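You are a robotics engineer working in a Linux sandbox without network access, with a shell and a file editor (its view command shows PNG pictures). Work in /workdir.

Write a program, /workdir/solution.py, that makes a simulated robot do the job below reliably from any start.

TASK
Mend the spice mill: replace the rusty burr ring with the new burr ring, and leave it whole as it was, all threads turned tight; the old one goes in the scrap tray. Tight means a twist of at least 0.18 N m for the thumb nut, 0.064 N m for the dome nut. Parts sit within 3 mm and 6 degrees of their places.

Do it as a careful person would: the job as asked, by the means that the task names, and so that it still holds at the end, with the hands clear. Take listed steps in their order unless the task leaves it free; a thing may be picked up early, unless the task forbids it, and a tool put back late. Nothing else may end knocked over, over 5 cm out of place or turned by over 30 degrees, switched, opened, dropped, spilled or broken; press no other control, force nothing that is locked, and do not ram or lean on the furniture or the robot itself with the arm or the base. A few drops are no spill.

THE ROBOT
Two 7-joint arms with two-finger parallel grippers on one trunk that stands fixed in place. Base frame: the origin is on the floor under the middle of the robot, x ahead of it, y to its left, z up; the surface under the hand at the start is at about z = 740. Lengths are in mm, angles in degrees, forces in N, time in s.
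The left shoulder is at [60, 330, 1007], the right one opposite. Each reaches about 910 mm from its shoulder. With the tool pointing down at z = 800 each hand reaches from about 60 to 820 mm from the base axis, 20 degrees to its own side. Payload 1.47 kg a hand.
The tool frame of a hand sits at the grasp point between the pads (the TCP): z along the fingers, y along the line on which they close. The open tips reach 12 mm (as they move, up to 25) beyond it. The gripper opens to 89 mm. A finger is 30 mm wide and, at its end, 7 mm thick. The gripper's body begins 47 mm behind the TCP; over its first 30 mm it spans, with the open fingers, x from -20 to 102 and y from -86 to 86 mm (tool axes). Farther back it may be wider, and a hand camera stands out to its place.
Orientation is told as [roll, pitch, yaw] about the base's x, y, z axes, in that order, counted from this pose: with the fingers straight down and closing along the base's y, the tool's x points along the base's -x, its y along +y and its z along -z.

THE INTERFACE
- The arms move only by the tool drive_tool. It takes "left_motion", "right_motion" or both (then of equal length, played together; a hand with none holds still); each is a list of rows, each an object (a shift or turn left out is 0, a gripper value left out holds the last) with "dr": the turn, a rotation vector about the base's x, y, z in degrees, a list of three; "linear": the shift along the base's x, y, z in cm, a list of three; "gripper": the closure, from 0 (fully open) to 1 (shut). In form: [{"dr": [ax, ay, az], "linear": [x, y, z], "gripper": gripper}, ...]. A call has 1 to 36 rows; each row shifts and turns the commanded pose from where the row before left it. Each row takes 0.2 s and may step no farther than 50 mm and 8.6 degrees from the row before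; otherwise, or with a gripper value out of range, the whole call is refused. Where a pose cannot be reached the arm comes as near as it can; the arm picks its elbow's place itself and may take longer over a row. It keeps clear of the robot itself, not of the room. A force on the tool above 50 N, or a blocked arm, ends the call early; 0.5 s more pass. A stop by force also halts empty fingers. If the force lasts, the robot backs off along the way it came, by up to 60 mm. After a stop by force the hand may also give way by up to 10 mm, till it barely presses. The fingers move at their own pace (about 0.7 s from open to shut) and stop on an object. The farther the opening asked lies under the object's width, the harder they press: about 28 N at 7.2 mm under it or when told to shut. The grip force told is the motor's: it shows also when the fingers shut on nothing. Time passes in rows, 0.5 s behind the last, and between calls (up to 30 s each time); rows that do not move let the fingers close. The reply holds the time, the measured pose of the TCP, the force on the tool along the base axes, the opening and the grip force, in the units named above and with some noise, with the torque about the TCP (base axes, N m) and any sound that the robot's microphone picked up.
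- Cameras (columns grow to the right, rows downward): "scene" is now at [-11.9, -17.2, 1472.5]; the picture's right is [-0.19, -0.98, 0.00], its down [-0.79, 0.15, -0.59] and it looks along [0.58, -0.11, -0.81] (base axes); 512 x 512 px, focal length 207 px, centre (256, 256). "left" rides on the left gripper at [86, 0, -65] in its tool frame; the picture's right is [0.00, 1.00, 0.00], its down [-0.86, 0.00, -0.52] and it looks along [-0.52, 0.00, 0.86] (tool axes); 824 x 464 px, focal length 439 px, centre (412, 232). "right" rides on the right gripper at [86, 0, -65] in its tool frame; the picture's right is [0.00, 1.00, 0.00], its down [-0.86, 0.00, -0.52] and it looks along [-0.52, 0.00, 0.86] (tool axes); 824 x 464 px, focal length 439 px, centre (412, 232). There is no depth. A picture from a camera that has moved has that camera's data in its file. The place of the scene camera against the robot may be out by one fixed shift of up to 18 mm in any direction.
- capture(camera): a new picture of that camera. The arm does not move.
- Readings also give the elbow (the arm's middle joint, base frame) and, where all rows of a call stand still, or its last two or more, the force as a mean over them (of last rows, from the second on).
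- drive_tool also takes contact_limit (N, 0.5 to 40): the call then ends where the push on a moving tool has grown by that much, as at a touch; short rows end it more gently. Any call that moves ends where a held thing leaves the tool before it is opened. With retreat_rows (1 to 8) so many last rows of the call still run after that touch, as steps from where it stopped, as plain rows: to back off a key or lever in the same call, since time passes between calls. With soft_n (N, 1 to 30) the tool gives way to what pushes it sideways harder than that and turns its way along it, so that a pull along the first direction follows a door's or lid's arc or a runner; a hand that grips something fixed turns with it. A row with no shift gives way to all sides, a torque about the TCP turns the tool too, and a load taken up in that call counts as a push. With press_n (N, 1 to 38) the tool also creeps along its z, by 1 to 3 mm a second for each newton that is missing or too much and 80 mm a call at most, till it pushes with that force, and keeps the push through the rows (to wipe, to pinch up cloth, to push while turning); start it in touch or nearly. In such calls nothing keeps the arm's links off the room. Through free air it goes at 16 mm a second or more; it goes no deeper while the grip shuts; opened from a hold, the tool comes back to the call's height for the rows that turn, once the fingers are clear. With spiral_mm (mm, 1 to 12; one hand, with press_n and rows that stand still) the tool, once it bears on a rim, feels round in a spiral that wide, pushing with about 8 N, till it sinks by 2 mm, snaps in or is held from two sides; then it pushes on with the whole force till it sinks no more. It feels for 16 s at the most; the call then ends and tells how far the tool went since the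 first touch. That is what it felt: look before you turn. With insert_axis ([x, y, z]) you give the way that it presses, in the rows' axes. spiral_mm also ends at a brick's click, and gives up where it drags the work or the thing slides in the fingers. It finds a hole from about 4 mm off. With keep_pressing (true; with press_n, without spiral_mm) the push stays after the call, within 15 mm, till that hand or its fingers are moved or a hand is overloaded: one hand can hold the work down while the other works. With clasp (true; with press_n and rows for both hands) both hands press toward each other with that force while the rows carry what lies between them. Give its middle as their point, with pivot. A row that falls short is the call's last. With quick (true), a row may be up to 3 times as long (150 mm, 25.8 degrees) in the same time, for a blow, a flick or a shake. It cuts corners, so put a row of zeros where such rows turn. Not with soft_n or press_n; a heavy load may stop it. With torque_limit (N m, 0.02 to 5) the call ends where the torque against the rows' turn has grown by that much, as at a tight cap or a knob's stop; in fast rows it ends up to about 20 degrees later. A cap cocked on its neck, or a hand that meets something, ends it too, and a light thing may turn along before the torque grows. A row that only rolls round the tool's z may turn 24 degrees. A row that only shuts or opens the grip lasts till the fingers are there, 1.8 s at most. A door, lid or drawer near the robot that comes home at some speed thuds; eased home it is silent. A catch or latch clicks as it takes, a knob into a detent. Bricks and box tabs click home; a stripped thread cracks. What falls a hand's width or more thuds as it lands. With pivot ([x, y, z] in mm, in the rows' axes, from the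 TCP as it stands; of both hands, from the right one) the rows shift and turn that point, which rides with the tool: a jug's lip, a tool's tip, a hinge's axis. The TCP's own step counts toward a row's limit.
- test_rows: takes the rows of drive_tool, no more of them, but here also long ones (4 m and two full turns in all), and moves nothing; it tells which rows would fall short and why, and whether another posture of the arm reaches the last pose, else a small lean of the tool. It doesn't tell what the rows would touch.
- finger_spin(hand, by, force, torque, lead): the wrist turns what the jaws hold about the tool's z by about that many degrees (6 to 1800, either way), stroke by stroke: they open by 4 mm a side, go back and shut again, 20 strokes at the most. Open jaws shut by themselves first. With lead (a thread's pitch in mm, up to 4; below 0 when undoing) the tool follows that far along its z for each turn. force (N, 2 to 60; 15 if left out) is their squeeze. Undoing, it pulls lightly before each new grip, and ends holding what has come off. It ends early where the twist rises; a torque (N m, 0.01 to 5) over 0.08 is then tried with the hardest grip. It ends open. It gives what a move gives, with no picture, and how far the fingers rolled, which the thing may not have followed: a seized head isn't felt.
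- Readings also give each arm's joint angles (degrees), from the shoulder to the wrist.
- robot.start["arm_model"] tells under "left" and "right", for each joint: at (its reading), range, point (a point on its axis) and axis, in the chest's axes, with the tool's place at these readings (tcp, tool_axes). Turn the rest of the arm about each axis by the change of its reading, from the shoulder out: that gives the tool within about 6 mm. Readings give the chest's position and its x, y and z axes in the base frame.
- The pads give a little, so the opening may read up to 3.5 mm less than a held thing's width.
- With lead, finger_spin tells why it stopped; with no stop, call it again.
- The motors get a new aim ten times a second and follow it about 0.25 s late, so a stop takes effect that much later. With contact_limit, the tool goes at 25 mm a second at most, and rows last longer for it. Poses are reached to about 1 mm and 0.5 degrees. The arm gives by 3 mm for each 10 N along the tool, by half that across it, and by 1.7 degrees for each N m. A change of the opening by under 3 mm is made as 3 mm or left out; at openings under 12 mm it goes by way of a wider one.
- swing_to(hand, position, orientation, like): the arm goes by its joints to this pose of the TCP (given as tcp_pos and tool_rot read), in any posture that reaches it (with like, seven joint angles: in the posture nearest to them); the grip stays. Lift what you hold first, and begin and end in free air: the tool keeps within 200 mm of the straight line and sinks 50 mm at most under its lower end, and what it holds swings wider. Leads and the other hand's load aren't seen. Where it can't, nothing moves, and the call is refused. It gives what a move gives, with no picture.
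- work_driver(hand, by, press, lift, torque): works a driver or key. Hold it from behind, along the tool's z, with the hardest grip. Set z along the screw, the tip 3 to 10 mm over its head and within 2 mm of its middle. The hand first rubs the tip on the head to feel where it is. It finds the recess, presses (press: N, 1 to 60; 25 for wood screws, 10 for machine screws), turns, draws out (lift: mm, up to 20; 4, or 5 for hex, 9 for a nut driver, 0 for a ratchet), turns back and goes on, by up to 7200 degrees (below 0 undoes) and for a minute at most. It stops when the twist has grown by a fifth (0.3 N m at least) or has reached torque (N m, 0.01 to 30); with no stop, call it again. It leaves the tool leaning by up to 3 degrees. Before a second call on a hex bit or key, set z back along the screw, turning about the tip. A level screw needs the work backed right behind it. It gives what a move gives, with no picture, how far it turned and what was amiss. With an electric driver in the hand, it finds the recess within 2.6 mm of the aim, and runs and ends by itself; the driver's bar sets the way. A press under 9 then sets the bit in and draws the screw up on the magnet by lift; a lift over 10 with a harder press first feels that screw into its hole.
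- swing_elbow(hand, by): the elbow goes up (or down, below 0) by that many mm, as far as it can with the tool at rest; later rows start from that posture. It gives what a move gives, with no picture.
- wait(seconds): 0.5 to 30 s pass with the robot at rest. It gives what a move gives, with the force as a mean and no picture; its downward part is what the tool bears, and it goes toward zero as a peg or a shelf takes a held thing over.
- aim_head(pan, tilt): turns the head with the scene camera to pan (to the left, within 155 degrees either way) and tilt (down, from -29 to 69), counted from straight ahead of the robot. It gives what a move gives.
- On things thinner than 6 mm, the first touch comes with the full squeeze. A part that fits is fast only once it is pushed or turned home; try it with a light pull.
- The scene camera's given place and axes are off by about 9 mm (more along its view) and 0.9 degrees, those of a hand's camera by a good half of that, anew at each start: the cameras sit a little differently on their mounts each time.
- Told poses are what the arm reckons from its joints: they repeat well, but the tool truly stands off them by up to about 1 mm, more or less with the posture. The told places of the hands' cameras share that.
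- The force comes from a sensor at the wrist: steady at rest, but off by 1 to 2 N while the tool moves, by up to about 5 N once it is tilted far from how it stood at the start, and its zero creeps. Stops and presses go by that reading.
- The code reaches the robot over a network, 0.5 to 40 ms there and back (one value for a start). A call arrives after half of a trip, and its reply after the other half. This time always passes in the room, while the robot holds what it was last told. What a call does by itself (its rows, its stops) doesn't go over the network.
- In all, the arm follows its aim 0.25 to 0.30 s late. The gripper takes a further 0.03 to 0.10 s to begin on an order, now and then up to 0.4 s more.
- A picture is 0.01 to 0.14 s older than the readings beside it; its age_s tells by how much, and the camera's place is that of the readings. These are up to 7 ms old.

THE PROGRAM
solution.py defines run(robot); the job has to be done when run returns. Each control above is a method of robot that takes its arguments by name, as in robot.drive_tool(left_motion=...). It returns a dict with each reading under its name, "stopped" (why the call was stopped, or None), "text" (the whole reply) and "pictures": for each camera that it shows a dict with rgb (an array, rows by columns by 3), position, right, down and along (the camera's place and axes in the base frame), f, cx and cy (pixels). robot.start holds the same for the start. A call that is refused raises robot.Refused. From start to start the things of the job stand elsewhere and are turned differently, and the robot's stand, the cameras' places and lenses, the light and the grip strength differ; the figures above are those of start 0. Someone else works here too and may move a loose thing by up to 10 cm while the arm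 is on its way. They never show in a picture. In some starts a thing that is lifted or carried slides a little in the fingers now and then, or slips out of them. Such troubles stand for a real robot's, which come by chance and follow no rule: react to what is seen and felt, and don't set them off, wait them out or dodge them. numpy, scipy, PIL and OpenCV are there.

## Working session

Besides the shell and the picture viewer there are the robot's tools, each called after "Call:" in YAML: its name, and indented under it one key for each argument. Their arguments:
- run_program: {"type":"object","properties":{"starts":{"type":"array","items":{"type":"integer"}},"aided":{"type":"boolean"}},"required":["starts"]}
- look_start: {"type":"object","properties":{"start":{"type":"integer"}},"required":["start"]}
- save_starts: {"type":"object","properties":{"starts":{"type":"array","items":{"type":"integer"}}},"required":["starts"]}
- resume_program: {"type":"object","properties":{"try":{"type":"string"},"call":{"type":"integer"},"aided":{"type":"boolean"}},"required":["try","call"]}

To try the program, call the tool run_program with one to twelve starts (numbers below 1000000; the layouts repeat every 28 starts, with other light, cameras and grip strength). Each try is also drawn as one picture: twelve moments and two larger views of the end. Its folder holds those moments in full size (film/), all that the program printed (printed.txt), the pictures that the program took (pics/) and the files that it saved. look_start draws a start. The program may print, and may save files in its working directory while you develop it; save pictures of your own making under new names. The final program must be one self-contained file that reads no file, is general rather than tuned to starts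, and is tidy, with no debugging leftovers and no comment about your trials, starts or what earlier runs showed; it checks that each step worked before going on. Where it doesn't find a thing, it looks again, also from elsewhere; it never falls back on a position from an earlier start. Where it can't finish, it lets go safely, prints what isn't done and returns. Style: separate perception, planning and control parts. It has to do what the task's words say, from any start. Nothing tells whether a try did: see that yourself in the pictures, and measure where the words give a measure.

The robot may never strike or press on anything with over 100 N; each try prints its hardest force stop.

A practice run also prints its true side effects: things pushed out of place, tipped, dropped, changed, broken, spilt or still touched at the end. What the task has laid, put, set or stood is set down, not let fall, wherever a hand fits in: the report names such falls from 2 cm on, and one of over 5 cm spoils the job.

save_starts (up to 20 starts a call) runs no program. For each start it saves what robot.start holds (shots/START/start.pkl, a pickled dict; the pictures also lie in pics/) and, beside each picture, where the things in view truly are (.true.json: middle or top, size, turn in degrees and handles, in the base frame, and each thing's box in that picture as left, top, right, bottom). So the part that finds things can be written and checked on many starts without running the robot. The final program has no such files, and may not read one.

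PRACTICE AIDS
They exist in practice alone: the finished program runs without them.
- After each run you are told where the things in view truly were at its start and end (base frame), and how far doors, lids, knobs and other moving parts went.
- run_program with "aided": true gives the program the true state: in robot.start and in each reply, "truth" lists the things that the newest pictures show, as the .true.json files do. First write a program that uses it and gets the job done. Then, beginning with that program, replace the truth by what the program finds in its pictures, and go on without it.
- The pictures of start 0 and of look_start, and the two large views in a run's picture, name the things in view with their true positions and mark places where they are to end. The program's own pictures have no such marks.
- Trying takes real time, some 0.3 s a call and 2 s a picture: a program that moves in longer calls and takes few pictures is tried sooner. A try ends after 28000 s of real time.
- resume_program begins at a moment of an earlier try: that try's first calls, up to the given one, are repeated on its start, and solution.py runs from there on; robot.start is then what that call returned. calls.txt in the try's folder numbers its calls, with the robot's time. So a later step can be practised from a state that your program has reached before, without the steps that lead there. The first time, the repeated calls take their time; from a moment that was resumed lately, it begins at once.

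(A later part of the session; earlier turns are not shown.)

```bash
cd /workdir && cat src/g_*.py
```

```text
# ======================================================================================
# The job
# ======================================================================================

class Job:
    """The steps of the repair. Each picks up from the present state, so that it can be tried again."""

    def __init__(self, robot):
        rig = Rig(robot)
        self.hands = [Hand(rig, 'left'), Hand(rig, 'right')]
        self.scene = Scene(self.hands)
        self.planner = Planner(self.scene)
        self.worker = self.holder = self.last_looker = None
        self.crank_yaw = 0.0

    def steps(self):
        scene = self.scene
        off = [scene.dome_nut, scene.crank, *scene.thumb_nuts, scene.hopper, scene.old_ring]
        on = [scene.new_ring, *reversed(off[:-1])]
        return ([('look over the mill and the table', self.survey)]
                + [(f'take off the {part.name}', functools.partial(self.take_off, part)) for part in off]
                + [(f'put on the {part.name}', functools.partial(self.put_on, part)) for part in on]
                + [('clear the hands', self.clear_hands)])

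    def run(self):
        steps = self.steps()
        for number, (name, step) in enumerate(steps):
            if not self.attempt(name, step, 7):
                self.attempt('let go safely', self.let_go, 2)
                print('Not done:', '; '.join(name for name, _ in steps[number:]))
                return
        print('The mill is mended, and the rusty ring is in the scrap tray.')

    def attempt(self, name, step, tries):
        for _ in range(tries):
            try:
                for hand in self.free_hands():
                    hand.loosen()
                step()
                return True
            except (Trouble, self.hands[0].rig.robot.Refused) as trouble:
                print(f'Trying to {name}: {trouble}.')
        return False

    # ---- moving about

    def travel(self, hand, goal, gap=None):
        hand.follow(self.planner.route(hand, goal, hand.gap if gap is None else gap), gap)

    def send_home(self, hand):
        if not hand.at(hand.arm.home, 10):
            self.travel(hand, hand.arm.home)

    def employ(self, hand):
        """Makes room for a hand, and sees to it that its camera is calibrated."""
        for other in self.hands:
            if other is not hand and other is not self.holder:
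                self.send_home(other)
        if not hand.camera.calibrated:
            self.calibrate(hand)
        return hand

    def free_hands(self):
        return [hand for hand in self.hands if hand is not self.holder]

    # ---- looking

    def survey(self):
        hand, scene = self.hands[0], self.scene
        for each in reversed(self.hands):
            each.set_gap(FULL_GAP)
            each.swing_home()
        scene.assume_whole_mill(shift(600, 0, TABLE_HEIGHT + BOX_HEIGHT))
        views = [self.find_mill(hand)]
        scene.map_table([])
        round_views = self.calibrate(hand)
        if not scene.find_crank(round_views):
            raise Trouble('the crank was not seen')
        self.crank_yaw = yaw_of(scene.crank.pose) - yaw_of(scene.mill.pose)
        centre = scene.mill.pose[:3, 3]
        views += round_views + self.look_round(hand, centre - [170, 0, BOX_HEIGHT], (260, 100))
        scene.map_table(views)
        for thing in (scene.tray, scene.new_ring):
            if not scene.find(thing, views, centre, 300):
                views += self.search_for(hand, thing, centre)
        scene.map_table(views)

    def find_mill(self, hand):
        """Looks down from high above till the mill is in view."""
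        for x, y in ((470, 70), (470, -120), (470, 260), (330, 70), (600, 70)):
            hand.go(hand.arm.within_reach(hand.arm.facing([x, y, 1120], 50)), slack=10)
            hand.ease()
            view = hand.look()
            if self.scene.find_mill(view, [x + 130, y]):
                return view
        raise Trouble('the mill was not seen')

    def calibrate(self, hand):
        views = []
        for tool in self.planner.views_round_mill(hand):
            self.travel(hand, tool, FULL_GAP)
            views.append(hand.look())
        if not self.scene.calibrate(views):
            self.regain_mill(hand)
            raise Trouble('the mill was not where it had been seen')
        self.last_looker = hand
        return views

    def look_round(self, hand, place, rolls, height=250):
        views = []
        for tool in self.planner.lookouts(hand, place, rolls, height):
            self.travel(hand, tool, None if hand.load else FULL_GAP)
            views.append(hand.look())
        return views

    def search_for(self, hand, thing, centre):
        """Looks for a loose thing from more and more sides of a place, then from close by; returns the views."""
        scene, views, shunned = self.scene, [], []
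        for offset in ((0, 0), (-150, 0), (150, 0), (0, 120), (0, -90)):
            thing.lost = True
            views += self.look_round(hand, np.array([*(centre[:2] + offset), scene.table.height]), (100, 220))
            while views and len(shunned) < 4 and scene.find(thing, views[-4:], centre, 300, shunned):
                place = thing.centre
                close = self.look_round(hand, place, (90, 180, 270), 110)
                if close and scene.find(thing, close, place, 0):
                    return views + close
                thing.lost = True
                shunned.append(place)
        thing.put(pose(centre))
        thing.lost = True
        raise Trouble(f'the {thing.name} was not found')

    def recover(self, part):
        """Finds a part that has fallen or was moved, and stands it upright."""
        for _ in range(7):
            if part.lost:
                if self.holder:
                    self.back_off_crank(self.holder)
                self.search_for(self.employ(self.last_looker), part, part.pose[:3, 3])
                self.scene.judge_fall(part)
            if not part.fallen:
                return
            if part.carrier is None:
                self.pick_up(part, self.planner.grip_to_turn_over(part))
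            self.park(part.carrier, part)
            part.lost = True
        raise Trouble(f'the {part.name} could not be stood upright')

    def regain_mill(self, hand):
        hand.go(hand.arm.within_reach(raised(hand.aim, 1120 - hand.aim[2, 3])), slack=10)
        self.find_mill(hand)

    def check_mill(self, hand):
        """Looks at the mill from where the hand is, and from another side if that fails."""
        scene, start = self.scene, hand.aim.copy()
        view = hand.look()
        if not scene.refit_mill(view):
            self.travel(hand, hand.arm.within_reach(self.planner.views_round_mill(hand)[1] @ shift(z=-60)))
            if not scene.refit_mill(hand.look()):
                self.regain_mill(hand)
                raise Trouble('the mill was not where it had been seen')
            self.travel(hand, start)
        self.last_looker = hand
        return view

    # ---- holding the crank, so that the spindle stands still

    def steady_crank(self):
        """Has one hand hold the crank's knob, once the other has seen where that is."""
        if not self.holder:
            self.worker, holder = self.planner.crank_hands()
            hand = self.employ(self.worker)
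            self.travel(hand, self.planner.views_round_mill(hand)[3], FULL_GAP)
            if not self.scene.find_crank([self.check_mill(hand)]):
                raise Trouble('the crank was not seen')
            self.send_home(hand)
            self.hold_crank(holder)

    def hold_crank(self, hand):
        tool = cheapest(self.planner.holds(hand), 'hold the crank').tool
        self.travel(hand, tool @ shift(z=-70), 50)
        if hand.feel_to(tool, 5, 0) > 4 or not hand.close_on(24, 6):
            self.back_off_crank(hand)
            raise Trouble('the knob of the crank was not between the fingers')
        self.holder = hand

    def back_off_crank(self, hand):
        hand.set_gap(50)
        hand.go(hand.aim @ shift(z=-70), 20, slack=5)
        self.holder = None
        self.send_home(hand)

    # ---- taking parts off

    def take_off(self, part):
        self.recover(part)
        if part.mounted:
            self.free(part)
        if part.carrier is None:
            self.pick_up(part, self.planner.grip_on_table(part, self.free_hands()))
        if part is self.scene.old_ring:
            self.scrap(part.carrier, part)
        else:
            self.park(part.carrier, part)

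    def free(self, part):
        """Takes a part off the mill and lifts it clear."""
        scene, planner = self.scene, self.planner
        if part is scene.dome_nut:
            self.steady_crank()
        if isinstance(part, Nut):
            hand = self.employ(self.worker if part is scene.dome_nut else planner.thumb_nut_hand(part))
            height = self.height_of(part)
            start = self.close_on_mill(hand, part, lambda: planner.stroke_end(hand, part, -1, height))
            Strokes(hand, part, start, 1, np.clip(part.turns - height, 0, part.turns)).undo()
        else:
            _, hand, grip = planner.grip_on_mill(part, self.free_hands())
            self.close_on_mill(self.employ(hand), part, lambda: upright_grip(part.pose, grip))
            if self.holder:
                self.back_off_crank(self.holder)
            hand.take(part)
        if not hand.lift(part.rise - self.height_of(part), 20):
            hand.feel_to(raised(hand.aim, -self.height_of(part)), 5, 20)
            hand.release(part.pose, part.base)
            raise Trouble(f'the {part.name} caught on the mill')

    @staticmethod
    def height_of(part):
        return part.pose[2, 3] - part.seat[2, 3]

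    def close_on_mill(self, hand, part, grip_pose):
        """Looks at the mill from over a mounted part, then grips the part; returns the tool's pose."""
        self.travel(hand, raised(grip_pose(), HOVER), part.opening)
        self.check_mill(hand)
        tool = hand.arm.within_reach(grip_pose(), 4)
        hand.go(hand.arm.within_reach(raised(tool, HOVER - 10)))
        hand.tare()
        if hand.feel_to(tool, 5, 6) > 2.5 or not hand.close_on(part.width):
            hand.set_gap(part.opening)
            raise Trouble(f'the {part.name} was not between the fingers')
        return tool

    def set_down(self, hand, tool, carrier=None):
        """Lowers the held part till it stands, and lets go; keeps hold if it doesn't land where it should."""
        part = hand.load
        hand.go(hand.arm.within_reach(raised(tool, HOVER - 15)))
        short = hand.feel_to(raised(tool, -8), 3, 16)
        if not 1 < short < 15:
            hand.go(hand.arm.within_reach(raised(tool, HOVER)), 15, slack=3)
            return False
        hand.release(tool @ part.local, carrier)
        hand.go(hand.arm.within_reach(raised(tool, HOVER)), 15, slack=3)
        return True

    def park(self, hand, part):
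        shunned = []
        for _ in range(3):
            spot = self.planner.parking(hand, part, inverse(part.local), self.planner.reserved(part), shunned)
            tool = cheapest([spot], f'put the {part.name} down').tool
            place = tool @ part.local
            self.travel(hand, raised(tool, HOVER))
            self.scene.refit_held(part, hand.look())
            if self.set_down(hand, place @ inverse(part.local)):
                return
            shunned.append(place[:3, 3])
        raise Trouble(f'the {part.name} found no footing on the table')

    def scrap(self, hand, ring):
        scene = self.scene

        def spot():
            return cheapest(self.planner.tray_spots(hand, inverse(ring.local)), 'reach the tray').tool

        if scene.tray.lost:
            self.search_for(hand, scene.tray, scene.tray.pose[:3, 3])
        self.travel(hand, raised(spot(), HOVER + 15))
        view = hand.look()
        scene.refit_held(ring, view)
        if not scene.refit(scene.tray, view):
            scene.tray.lost = True
            raise Trouble('the tray was not where it had been seen')
        tool = spot()
        self.travel(hand, raised(tool, HOVER))
        if not self.set_down(hand, tool):
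            raise Trouble('the ring found no footing in the tray')

    # ---- putting parts on

    def pick_up(self, part, choice):
        """Takes a loose part up with a chosen hand and grip, after a look at whether it is still there."""
        _, hand, grip = choice
        self.travel(self.employ(hand), raised(part.pose @ grip, HOVER), part.opening)
        if not self.scene.refit(part, hand.look()):
            part.lost = True
            raise Trouble(f'the {part.name} was not where it had been seen')
        tool = part.pose @ grip
        hand.go(hand.arm.within_reach(raised(tool, HOVER - 10)))
        if hand.feel_to(tool, 5, 6) > 2.5 or not hand.close_on(part.width):
            hand.set_gap(part.opening)
            part.lost = part.fallen = True
            raise Trouble(f'the {part.name} was not between the fingers')
        hand.take(part)
        hand.go(hand.arm.within_reach(raised(tool, HOVER / 2)), 8, slack=3)

    def put_on(self, part):
        scene = self.scene
        self.recover(part)
        if part is scene.dome_nut and part.carrier is None:
            self.steady_crank()
        if part.mounted:
            self.free(part)
        for _ in range(3):
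            if part.carrier is None:
                self.fetch(part)
            if part.well_held:
                break
            self.lay_aside(part.carrier, part)
        else:
            raise Trouble(f'found no good grip on the {part.name}')
        hand = part.carrier
        self.insert(hand, part)
        if isinstance(part, Nut):
            self.screw_down(hand, part)
        else:
            if part is scene.crank:
                self.bring_crank_round(hand)
            hand.release(upright(part.seat[:3, 3], yaw_of(part.pose)), part.base)
        hand.go(hand.arm.within_reach(raised(hand.aim, HOVER)), 15, slack=3)
        self.check_seat(hand, part)

    def fetch(self, part):
        """Takes a part up with a hand that has seen, with nothing in it, where the part is to go."""
        scene, planner = self.scene, self.planner
        if part in (scene.dome_nut, scene.crank):
            hands = [self.worker]
        else:
            hands = [planner.thumb_nut_hand(part)] if isinstance(part, Nut) else self.hands
        choice = planner.grip_on_table(part, hands, alike(part.seat, 60 if part is scene.crank else part.period))
        hand = self.employ(choice.hand)
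        if part in (scene.new_ring, scene.crank) or (part is scene.hopper and hand is not self.last_looker):
            above = pose(apply(scene.mill.pose, [0, 0, 128])) @ attitude(yaw_of(scene.mill.pose) + 180)
            self.travel(hand, above, 50)
            if not scene.refit_spindle(self.check_mill(hand)):
                raise Trouble('the spindle was not seen standing in the mill')
        self.pick_up(part, choice)

    def lay_aside(self, hand, part):
        """Puts a part down for a better grip; for the ring there is room on the mill's box."""
        if part is not self.scene.new_ring:
            return self.park(hand, part)
        self.travel(hand, raised(self.planner.ledge(hand, inverse(part.local)), HOVER))
        self.scene.refit_held(part, self.check_mill(hand))
        if not self.set_down(hand, self.planner.ledge(hand, inverse(part.local))):
            raise Trouble('the ring found no footing on the box')

    def seat_pose(self, hand, part):
        """The tool's pose with the held part where it is to be brought: on its seat, or where its thread begins."""
        scene, grip = self.scene, inverse(part.local)
        if isinstance(part, Nut):
            start = self.planner.stroke_end(hand, part, 1)
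            frame = raised(part.seat, part.turns)
            return frame @ turn('z', yaw_of(start) - yaw_of(frame @ grip)) @ grip
        if part is scene.crank:
            wanted = yaw_of(scene.mill.pose) + self.crank_yaw
            return min(alike(part.seat, 60), key=lambda frame: abs(wrap(yaw_of(frame) - wanted))) @ grip
        return cheapest((Choice(self.planner.effort(hand, frame @ grip, part.rise)
                                + 0.3 * (part is scene.hopper and angle_between(frame, part.seat) > 90), hand, frame @ grip)
                         for frame in alike(part.seat, part.period)), f'bring the {part.name} to the mill').tool

    def insert(self, hand, part):
        """Lowers the held part onto the mill, feeling for its way where it sticks."""
        scene = self.scene
        rise = part.rise - (part.turns if isinstance(part, Nut) else 0)
        self.travel(hand, raised(self.seat_pose(hand, part), rise))
        view = hand.look()
        scene.refit_held(part, view)
        if not part.well_held:
            raise Trouble(f'the {part.name} has slid in the fingers')
        if not scene.refit_mill(view):
            self.check_mill(hand)
        if part.base is scene.spindle:
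            scene.refit_spindle(view)
        tool = self.seat_pose(hand, part)
        offset = (scene.spindle.pose - scene.mill.pose)[:3, 3] * (part is scene.new_ring)
        hand.go(hand.arm.within_reach(pose(offset) @ raised(tool, rise), 4), 10)
        hand.tare()
        if not self.sink(hand, part, tool):
            hand.lift(rise - (hand.pose - tool)[2, 3], 20)
            raise Trouble(f'the {part.name} did not go onto its seat')

    def sink(self, hand, part, tool):
        def left():
            return (hand.pose - tool)[2, 3]

        hand.feel_to(raised(tool, -4), 3, part.depth + 8)
        for width in (3, 4, 5):
            if left() < 2.5:
                break
            hand.spiral(width)
            if part is self.scene.crank and 2.5 <= left() < 9:
                self.feel_for_hexagon(hand, left)
        return left() < 2.5

    def feel_for_hexagon(self, hand, left):
        """Swings the crank to and fro on the spindle's hexagon, bearing on it lightly, till it drops."""
        axis = pose(self.scene.crank.pose[:3, 3])
        for angle in (6, -12, 18, -24, 30, -36):
            goal = axis @ turn('z', angle) @ inverse(axis) @ hand.aim
            hand.drive(hand.rows(hand.aim, goal, 1) + [STILL], press_n=3, insert_axis=[0, 0, -1])
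            if left() < 2.5:
                return

    def bring_crank_round(self, hand):
        """Turns the crank and the spindle back to where the crank pointed, and hands the knob to the other hand."""
        scene = self.scene
        axis = pose(scene.crank.pose[:3, 3])
        angle = wrap(yaw_of(scene.mill.pose) + self.crank_yaw - yaw_of(scene.crank.pose))
        if abs(angle) > 4:
            hand.circle(axis, angle, 3)
        self.hold_crank(scene.other_hand(hand))

    def screw_down(self, hand, nut):
        """Starts the nut on its thread as it is held, then takes it by its middle and turns it home."""
        hand.load = None
        nut.put(raised(nut.seat, nut.turns / 2), nut.base)
        hand.circle(nut.seat, -60, 7)
        start = hand.arm.within_reach(self.planner.stroke_end(hand, nut, 1, nut.turns), 4)
        strokes = Strokes(hand, nut, start, -1, nut.turns)
        twist = strokes.do_up()
        hand.set_gap(nut.opening)
        if strokes.turns < nut.turns - 1.2:
            raise Trouble(f'the {nut.name} jammed after {strokes.turns:.1f} turns')
        nut.put(nut.seat, nut.base)
        print(f'The {nut.name} is tight at {twist:.2f} N m after {strokes.turns:.1f} turns.')

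    def check_seat(self, hand, part):
        view = self.check_mill(hand)
        seen = self.scene.see_on_seat(part, view)
        if seen.support > 0.4 and seen.pose[2, 3] - part.seat[2, 3] > 2.8:
            part.put(seen.pose, part.base)
            raise Trouble(f'the {part.name} stands too high')
        if part is self.scene.new_ring:
            self.scene.refit_spindle(view)

    # ---- the end

    def clear_hands(self):
        for hand in self.free_hands():
            self.send_home(hand)
        if self.holder:
            self.back_off_crank(self.holder)

    def let_go(self):
        for hand in self.hands:
            if hand.load:
                self.park(hand, hand.load)
        if self.scene.table:
            self.clear_hands()


def upright_grip(frame, grip):
    """The tool's pose for a grip on a part, leaving aside any sag of the part."""
    return pose((frame @ grip)[:3, 3]) @ turn('z', yaw_of(frame)) @ pose(rotation=grip[:3, :3])


def run(robot):
    Job(robot).run()
```

```bash
cd /workdir && cat src/d_*.py; cat dev/probe.py; cat dev/ed.py dev/ll dev/l.py dev/rec.py dev/rp.py dev/t12.py
```

```text
# ======================================================================================
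# Perception: what is known of the scene
# ======================================================================================

class TableMap:
    """Where the table round the mill is bare. One picture with an edge or another colour on a cell rules it out.

    For each cell it also tells how far it is from anything not bare (room), from anything bare or known
    (strangeness) and, at the least, from the table's edge (inland).
    """

    CELL = 4.0
    REACH = 560.0

    def __init__(self, centre, views, things, blockers):
        self.centre, self.height = centre, centre[2]
        count = 2 * round(self.REACH / self.CELL) + 1
        self.cells = (centre + grid(*[(self.REACH, self.CELL)] * 2, (0, 1))).reshape(count, count, 3)
        self.near = np.linalg.norm(self.cells - centre, axis=2) < 150
        plain, marked = np.zeros((2, count, count), bool)
        for view in views:
            seen, rough = self.read(view, blockers(view))
            plain |= seen & ~rough
            marked |= seen & rough
        patches, _ = ndimage.label(ndimage.binary_opening(plain & ~marked, np.ones((3, 3))))
        self.bare = np.isin(patches, patches[self.near]) & (patches > 0)
        covered = self.distance_from(self.tops(things) > self.height) < 24
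        self.room = self.distance_from(~self.bare)
        self.strangeness = self.distance_from(self.bare | covered)
        hull = cv2.convexHull(np.argwhere(self.bare | self.near & covered)[:, ::-1])
        self.inland = self.distance_from(cv2.fillConvexPoly(np.zeros((count, count), np.uint8), hull, 1) == 0)

    def read(self, view, shapes):
        """The cells that a view shows, and those that don't look like bare table."""
        pixels = view.project(self.cells)
        rays = view.eye - self.cells
        seen = view.contains(pixels, 8) & (np.linalg.norm(rays, axis=2) < 2.2 * rays[..., 2])
        seen &= sample(view.silhouette(shapes, 9).astype(np.float32), pixels) == 0
        tones = cv2.GaussianBlur(view.tones, (0, 0), 1.2)
        steps = np.linalg.norm(np.dstack([cv2.Sobel(tones, -1, *order) / 4 for order in ((1, 0), (0, 1))]), axis=2)
        rough = sample(cv2.dilate(steps / view.contrast, np.ones((5, 5), np.uint8)), pixels) > 1.0
        colours = sample(tones, pixels)[..., 1:]
        usual = seen & self.near & ~rough
        if usual.sum() < 200:
            return np.zeros_like(seen), rough
        return seen, rough | (np.linalg.norm(colours - np.median(colours[usual], 0), axis=2) > 0.1)

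    def index(self, points):
        cells = np.round((points[..., :2] - self.cells[0, 0, :2]) / self.CELL).astype(int)
        return tuple(np.moveaxis(np.clip(cells, 0, len(self.cells) - 1), -1, 0))

    def distance_from(self, cells):
        return ndimage.distance_transform_edt(~cells) * self.CELL

    def tops(self, things):
        """For each cell, the height of the highest of the things on it."""
        tops = np.full(self.near.shape, self.height)
        for thing in things:
            points = apply(thing.pose, thing.shape.points)
            np.maximum.at(tops, self.index(points), points[:, 2])
        tops[[0, -1]] = tops[:, [0, -1]] = self.height
        return ndimage.maximum_filter(tops, 3)


def apart(points, places):
    """Tells for points whether, as seen from above, they keep off all of some places."""
    offsets = points[:, None, :2] - np.reshape(places, (-1, 3))[:, :2]
    return np.all(np.linalg.norm(offsets, axis=2) > 18, 1)


def stances(shape, period):
    """The turns about the upright that a search has to try."""
    count = max(int(np.ceil(period / search_step(shape)[1])), 1)
    return [turn('z', period * k / count) for k in range(count)]


class Scene:
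    """The things of the job and where they were last seen."""

    def __init__(self, hands):
        self.hands = hands
        self.table = None
        self.mill = Thing('spice mill', BOX, 180)
        self.spindle = Thing('spindle', SPINDLE, 60)
        self.studs = [Thing('stud', STUD, 0) for _ in STUDS]
        self.tray = Thing('scrap tray', TRAY, 180)
        self.old_ring, self.new_ring = (
            Part(f'{age} burr ring', RING, 60, self.mill, height=-SOCKET_DEPTH, depth=SOCKET_DEPTH, rise=112, girth=44,
                 grips=ring_grips(40, 48), spare_grips=ring_grips(0, 14, 21, 25, 29), handle=Handle(shift(z=13), 50, tilts))
            for age, tilts in (('rusty', (90,)), ('new', (90, 180))))
        self.hopper = Part('hopper', HOPPER, 180, self.mill, height=0, depth=43, rise=102, girth=22,
                           grips=[shift(z=81) @ attitude(yaw) for yaw in (0, 180)], spare_grips=[],
                           handle=Handle(shift(z=64), 22, ()))
        self.crank = Part('crank', CRANK, 360, self.spindle, height=BOSS_TOP, depth=19, rise=36, girth=14,
                          grips=[shift(-30, 0, 26.5) @ attitude(180)],
                          spare_grips=[shift(x, 0, 26.5) @ attitude(yaw) for x in (-26, -44) for yaw in (0, 180)],
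                          handle=Handle(upright(KNOB, 90), 24, (90, -90)))
        self.thumb_nuts = [Nut('thumb nut', THUMB_NUT, stud, height=PLATE, depth=14, girth=25, waist=9,
                               turns=6.0, span=72, tight=0.18, firm=0.28) for stud in self.studs]
        self.dome_nut = Nut('dome nut', DOME_NUT, self.spindle, height=BOSS_TOP + HUB_HEIGHT, depth=12, girth=24,
                            waist=7, turns=6.5, span=240, tight=0.064, firm=0.17)
        self.parts = [self.dome_nut, self.crank, *self.thumb_nuts, self.hopper, self.old_ring, self.new_ring]

    def things(self, *left_out):
        things = [self.mill, self.spindle, *self.studs, self.tray, *self.parts]
        return [thing for thing in things if thing.known and thing not in left_out]

    def other_hand(self, hand):
        return self.hands[1 - self.hands.index(hand)]

    def blockers(self, view, *left_out):
        """The shapes that may hide something in a view."""
        hands = [hand for hand in self.hands if hand.camera is not view.camera]
        return [thing.shape.placed(thing.pose) for thing in self.things(*left_out) + hands]

    def body(self):
        """The things that make up the mill's rigid body at present, and their shape in the mill's frame."""
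        things = [self.mill, *self.studs, *(part for part in (self.hopper, *self.thumb_nuts) if part.mounted)]
        shapes = [thing.shape.placed(inverse(self.mill.pose) @ thing.pose) for thing in things]
        return things, sum(shapes[1:], shapes[0])

    def assume_whole_mill(self, frame):
        self.mill.put(frame)
        self.spindle.put(frame, self.mill)
        for stud, place in zip(self.studs, STUDS):
            stud.put(frame @ shift(*place), self.mill)
        for part in (self.old_ring, self.hopper, *self.thumb_nuts, self.dome_nut):
            part.put(part.seat, part.base)

    def find_mill(self, view, centre):
        """Searches a view for the mill; its place is good only to the error of the camera."""
        things, shape = self.body()
        level = np.array([*centre[:2], self.mill.pose[2, 3]])
        yaws = [turn('z', yaw_of(self.mill.pose) - 90) @ stance for stance in stances(shape, 180)]
        seen = search([view], shape, yaws, level, 300)
        if seen.support > 0.38:
            self.mill.put(seen.pose)
        return seen.support > 0.38

    def calibrate(self, views):
        """Finds a camera's error and the mill's pose from views of the mill from all round."""
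        things, shape = self.body()
        camera, results = views[0].camera, []
        for quarter in (0, 90):
            camera.error = np.eye(4)
            seen = calibrate(views, shape, self.mill.pose @ turn('z', quarter), self.blockers(views[0], *things))
            results.append((seen, camera.error))
            if self.crank.known:
                break
        seen, error = max(results, key=lambda result: result[0].support)
        camera.calibrated = seen.support > 0.45
        camera.error = error if camera.calibrated else np.eye(4)
        if camera.calibrated:
            self.mill.put(seen.pose)
        return camera.calibrated

    def find_crank(self, views):
        """Finds which way the crank points on the spindle, and how it sags."""
        crank = self.crank
        others = self.blockers(views[0], crank)
        frames = [crank.seat @ turn('z', yaw) for yaw in range(0, 360, 3)]
        fields = [blurred(view.edge_field(), 4) for view in views]
        scores = [sum(sweep(view, CRANK, [frame], np.zeros((1, 3)), field, others)[0][0]
                      for view, field in zip(views, fields)) for frame in frames]
        seen = fit(views, CRANK, frames[np.argmax(scores)], freedom((1, 1, 1), (0, 4, 5)), others,
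                   reaches=(10, 7, 5, 3, 2, 2))
        if seen.support > 0.4:
            crank.put(seen.pose, self.spindle)
        return seen.support > 0.4

    def map_table(self, views):
        self.table = TableMap(apply(self.mill.pose, [0, 0, -BOX_HEIGHT]), views, self.things(), self.blockers)

    def on_table(self, thing, shunned):
        """Tells for points whether a thing could be lying there."""
        table = self.table
        free = table.tops([self.mill] if thing.fallen else self.things(thing)) < table.height + 10
        free &= table.distance_from(table.bare) < 90
        return lambda points: free[table.index(points)] & apart(points, shunned)

    def on_box(self, shunned):
        return lambda points: (np.abs(apply(inverse(self.mill.pose), points)[:, :2]).max(1) < 68) & apart(points, shunned)

    def find(self, thing, views, centre, reach, shunned=()):
        """Searches for a thing that stands on the table or, if it has fallen, lies anyhow there or on the mill."""
        others = self.blockers(views[0], thing)
        shunned = [*shunned, *(other.centre for other in self.things(thing, self.hopper) if other in self.parts
                               and (other.shape is thing.shape or not other.carrier))]
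        levels = [(np.array([*centre[:2], self.table.height]), reach, self.on_table(thing, shunned))]
        families = [stances(thing.shape, thing.period)]
        sightings = []
        if thing.fallen:
            top = apply(self.mill.pose, [0, 0, PLATE * self.hopper.mounted])
            if np.linalg.norm((centre - top)[:2]) < reach + 100:
                levels.append((top, 100, self.on_box(shunned)))
                sightings.append(self.see_on_base(thing, views))
            for tilt in thing.handle.tilts:
                lying = thing.resting(turn(thing.handle.frame[:3, 1], tilt))
                families.append([yaw @ lying for yaw in stances(thing.shape, thing.period if tilt == 180 else 360)])
        sightings += [search(views, thing.shape, family, middle, span, others, possible)
                      for middle, span, possible in levels for family in families]
        if thing.fallen:
            loosened = [fit(views, thing.shape, seen.pose, LOOSE, others) for seen in sightings if seen.support > 0.2]
            sightings += [seen._replace(support=seen.support - 0.05) for seen in loosened]
        seen = best_of(seen for seen in sightings if seen.points > 70)
        if seen.support > 0.44:
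            thing.put(seen.pose)
        return seen.support > 0.44

    def see_on_base(self, part, views):
        """Looks for a part that has fallen back onto what it belongs on."""
        others = self.blockers(views[0], part)
        frames = [part.seat @ stance for stance in stances(part.shape, part.period)]
        shifts = grid((6, 2), (6, 2), (part.depth / 2, 2)) + part.depth / 2 * UP
        guesses = [sweep(view, part.shape, frames, shifts, blurred(view.edge_field(), 2.5), others)[0][1] for view in views]
        return best_of(fit(views, part.shape, guess, freedom((3, 3, 3), (1, 1, 8)), others) for guess in guesses)

    def judge_fall(self, part):
        """Tells from a fallen part's pose whether it is upright after all, and whether it is on its base."""
        part.fallen = tilt_of(part.pose) > 25
        x, y, z = apply(inverse(part.seat), part.pose[:3, 3])
        if not part.fallen and np.hypot(x, y) < 12 and -3 < z < part.depth + 3:
            part.put(part.pose, part.base)

    def refit(self, thing, view):
        """Looks for a loose thing near its known place."""
        swing = 12 if thing.period or thing.fallen else 0
        seen = fit_nearby(view, thing.shape, thing.pose, 10, swing, self.blockers(view, thing))
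        if seen.support > 0.44:
            thing.put(seen.pose)
        return seen.support > 0.44

    def refit_mill(self, view):
        """Looks for the mill near its known place; a view that shows too little of it changes nothing."""
        things, shape = self.body()
        seen = fit_nearby(view, shape, self.mill.pose, 6, 0, self.blockers(view, *things), freedom((4, 4, 1), (0, 0, 1)))
        if seen.points < 130:
            return True
        if seen.support > 0.36:
            self.mill.put(seen.pose)
        return seen.support > 0.36

    def refit_spindle(self, view):
        """Looks for the bare spindle, which may stand a little off the mill's axis, and for the turn of its hexagon."""
        others = self.blockers(view, self.spindle)
        seen = fit_nearby(view, SPINDLE, self.spindle.pose, 6, 0, others, freedom((3, 3, 0), (0, 0, 0)))
        if seen.points < 60:
            return True
        if seen.support < 0.42:
            return False
        others.append(SPINDLE_THREAD.placed(seen.pose))
        shank = best_of(fit([view], SHANK, seen.pose @ turn('z', yaw), freedom((1, 1, 0.5), (0, 0, 6)), others,
                            reaches=(3, 2, 2, 2)) for yaw in range(-30, 30, 6))
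        yaw = yaw_of(shank.pose if shank.support > 0.45 else seen.pose)
        self.spindle.put(upright(seen.pose[:3, 3], yaw), self.mill)
        return True

    def refit_held(self, part, view):
        """Looks whether a held part has slid or swung between the pads."""
        seen = fit_in_hand(view, part.shape, part.pose, self.blockers(view, part))
        if seen.support > 0.45 and (distance(seen.pose, part.pose) > 1.5 or angle_between(seen.pose, part.pose) > 3):
            part.put(seen.pose, part.carrier)

    def see_on_seat(self, part, view):
        """Looks how high and how level a part stands over its seat."""
        shifts = grid((0, 1), (0, 1), (10, 1)) + 10 * UP
        return fit_among(view, part.shape, part.pose, [part.pose], shifts, freedom((1, 1, 2), (2, 2, 2)),
                         self.blockers(view, part))


# ---------------- development probe (not part of the final program)
import pickle as _pk, time as _tm, os as _os, traceback as _tb, builtins as _bi, sys as _sys
np.set_printoptions(suppress=True,precision=1,linewidth=220)
_REPLAY=globals().get('_REPLAY')      # (folder, calls)
class _Stop(BaseException): pass
class _Proxy:
    def __init__(s,robot,log):
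        s._r=robot; s.n=0; s.log=log; s.rec=open('rec.pkl','wb'); s.Refused=robot.Refused; s.src=None; s.truth=[]; s.t=0
        s.start=robot.start
        if _REPLAY:
            s.src=open(_REPLAY[0]+'/rec.pkl','rb'); s.start=s._unpack(_pk.load(s.src)[2])
        s._save('start',{},s.start)
    def _unpack(s,r):
        if isinstance(r,dict) and r.get('pictures'):
            r=dict(r); r['pictures']={k:{**p,'rgb':cv2.imdecode(p['rgb'],1)} for k,p in r['pictures'].items()}
        return r
    def _save(s,name,k,r):
        if isinstance(r,dict):
            r=dict(r)
            r['pictures']={c:{**p,'rgb':cv2.imencode('.png',np.asarray(p['rgb']))[1]} for c,p in (r.get('pictures') or {}).items()}
        _pk.dump((name,k,r),s.rec); s.rec.flush()
    def __getattr__(s,name):
        def f(**k):
            if s.src and s.n<_REPLAY[1]:
                try: n0,k0,r=_pk.load(s.src)
                except EOFError: raise _Stop('end of record')
                if n0!=name or [len(v) for v in k0.values() if isinstance(v,list)]!=[len(v) for v in k.values() if isinstance(v,list)]: raise _Stop('replay differs at call %d: %s / %s'%(s.n+1,n0,name))
                r=s._unpack(r)
            else:
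                try: r=getattr(s._r,name)(**k)
                except s.Refused as e: r=str(e)
            s.n+=1; s._save(name,k,r)
            if s.n>1100 or s.t>2300: raise _Stop('cap')
            if isinstance(r,str): s.log('   %d %s REFUSED %s'%(s.n,name,r)); raise s.Refused(r)
            s.t=r.get('time',s.t)
            if r.get('truth'): s.truth=r['truth']
            if name=='capture': s.log('   %d capture %s'%(s.n,k['camera'])); return r
            h=k.get('hand') or ('left' if 'left_motion' in k else 'right')
            ex=[l for l in r['text'].split('\n') if l and not l.startswith(('left_','right_','chest','head','time','left joints','right joints','stops so far'))]
            opt={a:b for a,b in k.items() if a in('contact_limit','torque_limit','press_n','spiral_mm')}
            s.log('   %d %s %s n%d %s t%.0f p%s r%s F%s Tz%.2f g%.1f j3=%.0f %s'%(s.n,name[:5],h[0],len(k.get(h+'_motion',[])),opt or '',s.t,r[h+'_tcp_pos'],r[h+'_tool_rot'],r[h+'_contact_force'],r[h+'_torque'][2],r[h+'_finger_gap'],r[h+'_joint angles'][2],' '.join(ex)[:170]))
            return r
        return f
def _show(x):
    if isinstance(x,Sighting): return 'seen(%s yaw %.1f tilt %.1f sup %.2f/%d)'%(x.pose[:3,3],yaw_of(x.pose),tilt_of(x.pose),x.support,x.points) if x.pose is not None else 'seen(None)'
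    if isinstance(x,Choice): return 'choice(%.1f %s %s)'%(x.cost,x.hand.side,_show(x.tool))
    if isinstance(x,np.ndarray) and x.shape==(4,4): return '%s yaw %.0f tilt %.0f'%(x[:3,3],yaw_of(x),min(tilt_of(x),180-tilt_of(x)))
    if isinstance(x,Thing): return x.name
    if isinstance(x,Hand): return x.side
    if isinstance(x,(bool,int,str,np.bool_)): return str(x)
    if isinstance(x,float): return '%.2f'%x
    return '.'
def run(robot):
    f=open('log.txt','w')
    def log(*a): _bi.print(*a,file=f,flush=True)
    px=_Proxy(robot,log); G=globals()
    def both(*a): log('PRINT',*a); _bi.print('[%d]'%px.n,*a)
    G['print']=both
    def wrapf(owner,name,enter):
        fn=owner[name] if isinstance(owner,dict) else getattr(owner,name)
        def w(*a,**k):
            if enter:
                log('==',name,*[_show(x) for x in a[1:]]); return fn(*a,**k)
            t=_tm.time(); r=fn(*a,**k); things=[x for x in a if isinstance(x,Thing)]; tr=''
            if things and things[0].local is not None:
                c=apply(things[0].pose,things[0].shape.middle); key={'spice mill':'mill box'}.get(things[0].name,things[0].name)
                ts=[q for q in px.truth if key in q['name'] and 'centre' in q]
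                if ts: q=min(ts,key=lambda q:np.linalg.norm(q['centre']-c)); tr='ERR %s truth yaw %s tilt %s'%(c-q['centre'],q['yaw'],q['tilt'])
            log('  *',name,*[_show(x) for x in things],'->',_show(r),tr,'%.1fs'%(_tm.time()-t)); return r
        if isinstance(owner,dict): owner[name]=w
        else: setattr(owner,name,w)
    for n in ('fit_among','search','calibrate','cheapest'):
        if n!='cheapest': wrapf(G,n,False)
    for n,v in list(vars(Job).items()):
        if callable(v) and not isinstance(v,staticmethod) and n not in('__init__','steps','run','attempt','free_hands','seat_pose','employ','travel'): wrapf(Job,n,True)
    for n in ('find','refit','refit_held','refit_spindle','see_on_seat','find_crank'): wrapf(Scene,n,False)
    for n in ('grip_to_turn_over',): wrapf(Planner,n,False)
    job=G['_JOB']=Job(px)
    try: job.run()
    except _Stop as e: both('STOP',e)
    except Exception: both(_tb.format_exc()[-900:])
    both('t=%.0f'%px.t)
def sub(p,*pairs):
    p='/workdir/'+p; s=open(p).read()
    for a,b in pairs:
        if isinstance(a,tuple):
            i=s.index(a[0]); j=s.index(a[1],i) if a[1] else len(s); s=s[:i]+b+s[j:]
        else:
            assert s.count(a)==1,(p,a,s.count(a)); s=s.replace(a,b)
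    open(p,'w').write(s)
#!/bin/bash
# ll run first last [every]
python /workdir/dev/l.py $1 $2 $3 | sed 's/drive l //; s/drive r /R /; s/stopped in row/row/; s/(left hand)//; s/(right hand)//; s/ j3=[-0-9]*//; s/the commanded pose.*//' | awk -v e=${4:-1} '(NR-1)%e==0 || /^==|PRINT|\*/' | cut -c1-${W:-135}
import sys,re
# l.py log [first last] [-s]: compact log; -s only steps and fits
a=[x for x in sys.argv[1:] if x!='-s']; short='-s' in sys.argv
f=a[0] if a[0].endswith('.txt') else '/workdir/runs/%s/log.txt'%a[0]
lo=int(a[1]) if len(a)>1 else 0; hi=int(a[2]) if len(a)>2 else 10**9; n=0
for l in open(f):
    m=re.match(r'   (\d+) ',l)
    if m: n=int(m[1])
    if not lo<=n<=hi or (short and m): continue
    l=re.sub(r'stops so far: \d+','',l.rstrip())
    l=re.sub(r"(stopped: )?the force on the tool changed by as much.*",'TOUCH',l); l=re.sub(r"(stopped: )?the torque grew by the amount.*",'TORQUE',l)
    l=l.replace("'contact_limit'",'cl').replace("'torque_limit'",'tl').replace('truth yaw','ty')
    l=re.sub(r'\s+',' ',l).replace('[ ','[').replace(' ]',']').replace(', ',' ').replace('. ',' ').replace('.]',']').replace('.0 ',' ').replace('.0]',']')
    print((str(n) if short else '')+l[:200])
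import pickle,cv2,numpy as np,sys
def calls(run):
    f=open('/workdir/runs/%s/rec.pkl'%run,'rb'); n=0
    while True:
        try: name,k,r=pickle.load(f)
        except EOFError: return
        yield n,name,k,r; n+=1
def img(r):
    p=list(r['pictures'].values())[0]; return cv2.imdecode(p['rgb'],1)
if __name__=='__main__':
    # rec.py run pic n n n | rec.py run truth name n n n
    run,what=sys.argv[1:3]
    if what=='pic':
        want=[int(a) for a in sys.argv[3:]]; ims=[]
        for n,name,k,r in calls(run):
            if n in want:
                im=img(r)[::-1,::-1,::-1]; im=(255*(im/255.)**0.7).astype(np.uint8).copy(); cv2.putText(im,str(n),(5,20),0,0.7,(0,255,255),2); ims.append(im)
            if n>=max(want): break
        c=2 if len(ims)>1 else 1
        while len(ims)%c: ims.append(np.zeros_like(ims[0]))
        cv2.imwrite('/workdir/dev/v.png',np.vstack([np.hstack(ims[i:i+c]) for i in range(0,len(ims),c)]))
    else:
        names=sys.argv[3].split(','); want=[int(a) for a in sys.argv[4:]]
        for n,name,k,r in calls(run):
            if n in want and isinstance(r,dict): print(n,[(t['name'][:9],t['centre'],t['yaw'],t['tilt']) for t in r.get('truth') or [] if 'centre' in t and any(x in t['name'] for x in names)])
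            if n>=max(want): break
# replays recorded replies offline: job=replay(run) stops after the survey
import sys,pickle,cv2,glob,time,numpy as np
sys.path.insert(0,'/workdir/dev')
from rec import calls
G={}
exec(''.join(open(f).read() for f in sorted(glob.glob('/workdir/src/*.py'))),G); globals().update(G)
np.set_printoptions(suppress=True,precision=1,linewidth=220)
class End(BaseException): pass
class Fake:
    class Refused(Exception): pass
    def __init__(s,run): s.it=calls(run); s.start=s.un(next(s.it)[3]); s.n=0; s.pics=[]
    def un(s,r):
        r=dict(r); r['pictures']={k:{**p,'rgb':cv2.imdecode(p['rgb'],1)} for k,p in (r.get('pictures') or {}).items()}; return r
    def __getattr__(s,name):
        def f(**k):
            n,n0,k0,r=next(s.it); s.n=n
            if n0!=name: raise End('differs at %d'%n)
            if isinstance(r,str): raise s.Refused(r)
            return s.un(r)
        return f
def views_of(run,last,hand):
    out=[]; st={}
    for n,name,k,r in calls(run):
        if n>last: break
        if isinstance(r,str): continue
        if name=='capture' and k['camera']==hand.side:
            p=r['pictures'][hand.side]; p={**p,'rgb':cv2.imdecode(p['rgb'],1)}
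            v=View(p,hand.camera,np.array(st[hand.side+'_tcp_pos']),st[hand.side+'_finger_gap']); v.rgb=p['rgb']; v.n=n; out.append(v)
        else: st.update(r)
    return out
def surveyed(run):
    """The scene after the survey, from the recorded pictures."""
    last=0
    for l in open('/workdir/runs/%s/log.txt'%run):
        if l.startswith('== take_off'): break
        if l.startswith('   '): last=int(l.split()[0])
    fk=Fake(run); job=Job(fk); sc=job.scene; h=job.hands[0]; V=views_of(run,last,h)
    sc.assume_whole_mill(shift(600,0,822)); assert sc.find_mill(V[0],[600,70]); sc.map_table([])
    assert sc.calibrate(V[1:6]); sc.find_crank(V[1:6]); sc.map_table(V); c=sc.mill.pose[:3,3]
    for t in (sc.tray,sc.new_ring): assert sc.find(t,V,c,300)
    sc.map_table(V); job.V=V
    for x in job.hands: x.rig.readings.update({x.side+'_tcp_pos':x.arm.home[:3,3],x.side+'_tool_rot':Rotation.from_matrix((x.arm.home@turn('y',180))[:3,:3]).as_euler('xyz',degrees=True)}); x.aim=x.pose
    return job
def mont(ims,c):
    while len(ims)%c: ims.append(np.zeros_like(ims[0]))
    cv2.imwrite('/workdir/dev/v.png',np.vstack([np.hstack(ims[i:i+c]) for i in range(0,len(ims),c)]))
from off import *
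import json,types
g=lib('a','b','c','d','e','f'); globals().update(g)
class FH:
    def __init__(s,st,side): s.side=side; s.arm=Arm(st,side); s.camera=Camera(); s.pose=s.aim=s.arm.home; s.load=None; s.shape=hand_shape(89)
def allthings(i):
    out={}
    for f in glob.glob(f'/workdir/shots/{i}/pics/*.true.json'):
        tj=json.load(open(f)); tj=tj['things'] if isinstance(tj,dict) else tj
        for t in tj:
            if 'centre' in t: out[t['name']]=t
    return out
ims=[]
for i in [int(a) for a in sys.argv[1:]] or range(28):
    st=pickle.load(open(f'/workdir/shots/{i}/start.pkl','rb')); T=allthings(i); t0=time.time()
    hs=[FH(st,'left'),FH(st,'right')]; hs[0].camera.calibrated=True
    sc=Scene(hs); pl=Planner(sc); m=np.array([*T['hopper']['centre'][:2],822.])
    sc.assume_whole_mill(pose(m)); sc.crank.put(sc.crank.seat@turn('y',-2.6),sc.spindle)
    sc.tray.put(upright([*T['scrap tray']['centre'][:2],740],T['scrap tray']['yaw']))
    n=T['new burr ring']; sc.new_ring.put(upright([*n['centre'][:2],740],n['yaw']))
    sc.map_table([]); tb=sc.table; rel=tb.cells-m
    foot=-182
    tb.bare=(rel[...,0]>-262)&(rel[...,0]<300)&(rel[...,1]>foot+8)&(rel[...,1]<153)&(tb.distance_from(tb.tops(sc.things())>740)>8)
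    tb.room=tb.distance_from(~tb.bare); tb.strangeness=tb.distance_from(tb.bare|(tb.distance_from(tb.tops(sc.things())>740)<24))
    tb.inland=tb.distance_from(~((rel[...,0]>-262)&(rel[...,0]<450)&(rel[...,1]>foot-25)&(rel[...,1]<153)))
    out=[f'{i} m{m[:2]} r{n["centre"][:2]-m[:2]}']
    try:
        w,h=pl.crank_hands(); w.camera.calibrated=True; hold=cheapest(pl.holds(h),''); h.pose=hold.tool; out.append(f'W{w.side[0]} hold{hold.cost:.1f}')
        for part in sc.parts[:5]:
            if part is sc.dome_nut: hand=w; tool=pl.stroke_end(w,part,1)
            elif isinstance(part,Nut): hand=pl.thumb_nut_hand(part); tool=hand.arm.within_reach(pl.stroke_end(hand,part,1))
            else:
                h.pose=h.arm.home; c,hand,grip=pl.grip_on_mill(part,[w] if part is sc.crank else hs); tool=part.pose@grip
            hand.camera.calibrated=True
            hand.pose=hand.aim=tool; part.put(part.pose,hand); hand.load=part; hand.pose=hand.aim=raised(tool,part.rise)
            goal=cheapest([pl.parking(hand,part,inverse(part.local),pl.reserved(part))],'park '+part.name).tool; r=pl.route(hand,raised(goal,HOVER),part.width)
            P=goal@part.local; c=pl.grip_cost(hand,pl.obstacles_for(hand,part),part,P,inverse(part.local))
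            out.append(f'{part.name[:2]} {hand.side[0]} {(apply(P,part.shape.middle)-m)[:2].round()} y{yaw_of(goal):.0f} c{c:.1f}')
            part.put(P); hand.load=None; hand.pose=hand.aim=hand.arm.home
        c,hand,grip=pl.grip_on_mill(sc.old_ring,hs); tool=sc.old_ring.pose@grip; ts=cheapest(pl.tray_spots(hand,grip),'tray')
        out.append(f'old {hand.side[0]} y{yaw_of(tool):.0f} c{c:.1f} tray y{yaw_of(ts.tool):.0f}'); sc.old_ring.put(ts.tool@inverse(grip))
        c,hand,grip=pl.grip_on_table(sc.new_ring,hs,alike(sc.new_ring.seat,60)); out.append(f'new {hand.side[0]} y{yaw_of(sc.new_ring.pose@grip):.0f} c{c:.1f} L{180-tilt_of(grip):.0f}')
        if tilt_of(grip)>145:
            t=pl.ledge(hand,grip); sc.new_ring.put(t@inverse(grip)); c,hand,grip=pl.grip_on_table(sc.new_ring,hs,alike(sc.new_ring.seat,60)); out.append(f'ledge {(sc.new_ring.pose[:3,3]-m).round()} {hand.side[0]} y{yaw_of(sc.new_ring.pose@grip):.0f} c{c:.1f} L{180-tilt_of(grip):.0f}')
    except Trouble as e: out.append('TROUBLE '+str(e))
    print(*out,'%.0fs'%(time.time()-t0),sep='|',flush=True)
    im=np.zeros(tb.bare.shape+(3,),np.uint8); im[tb.bare]=(70,110,70); tp=tb.tops(sc.things())-740; im[tp>0]=np.clip(100+tp[tp>0],0,255)[:,None]*np.array([1,.6,.4])
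    ims.append(cv2.resize(im[215:65:-1,190:90:-1],None,fx=1.7,fy=1.7,interpolation=cv2.INTER_NEAREST))
mont(ims,7)
```

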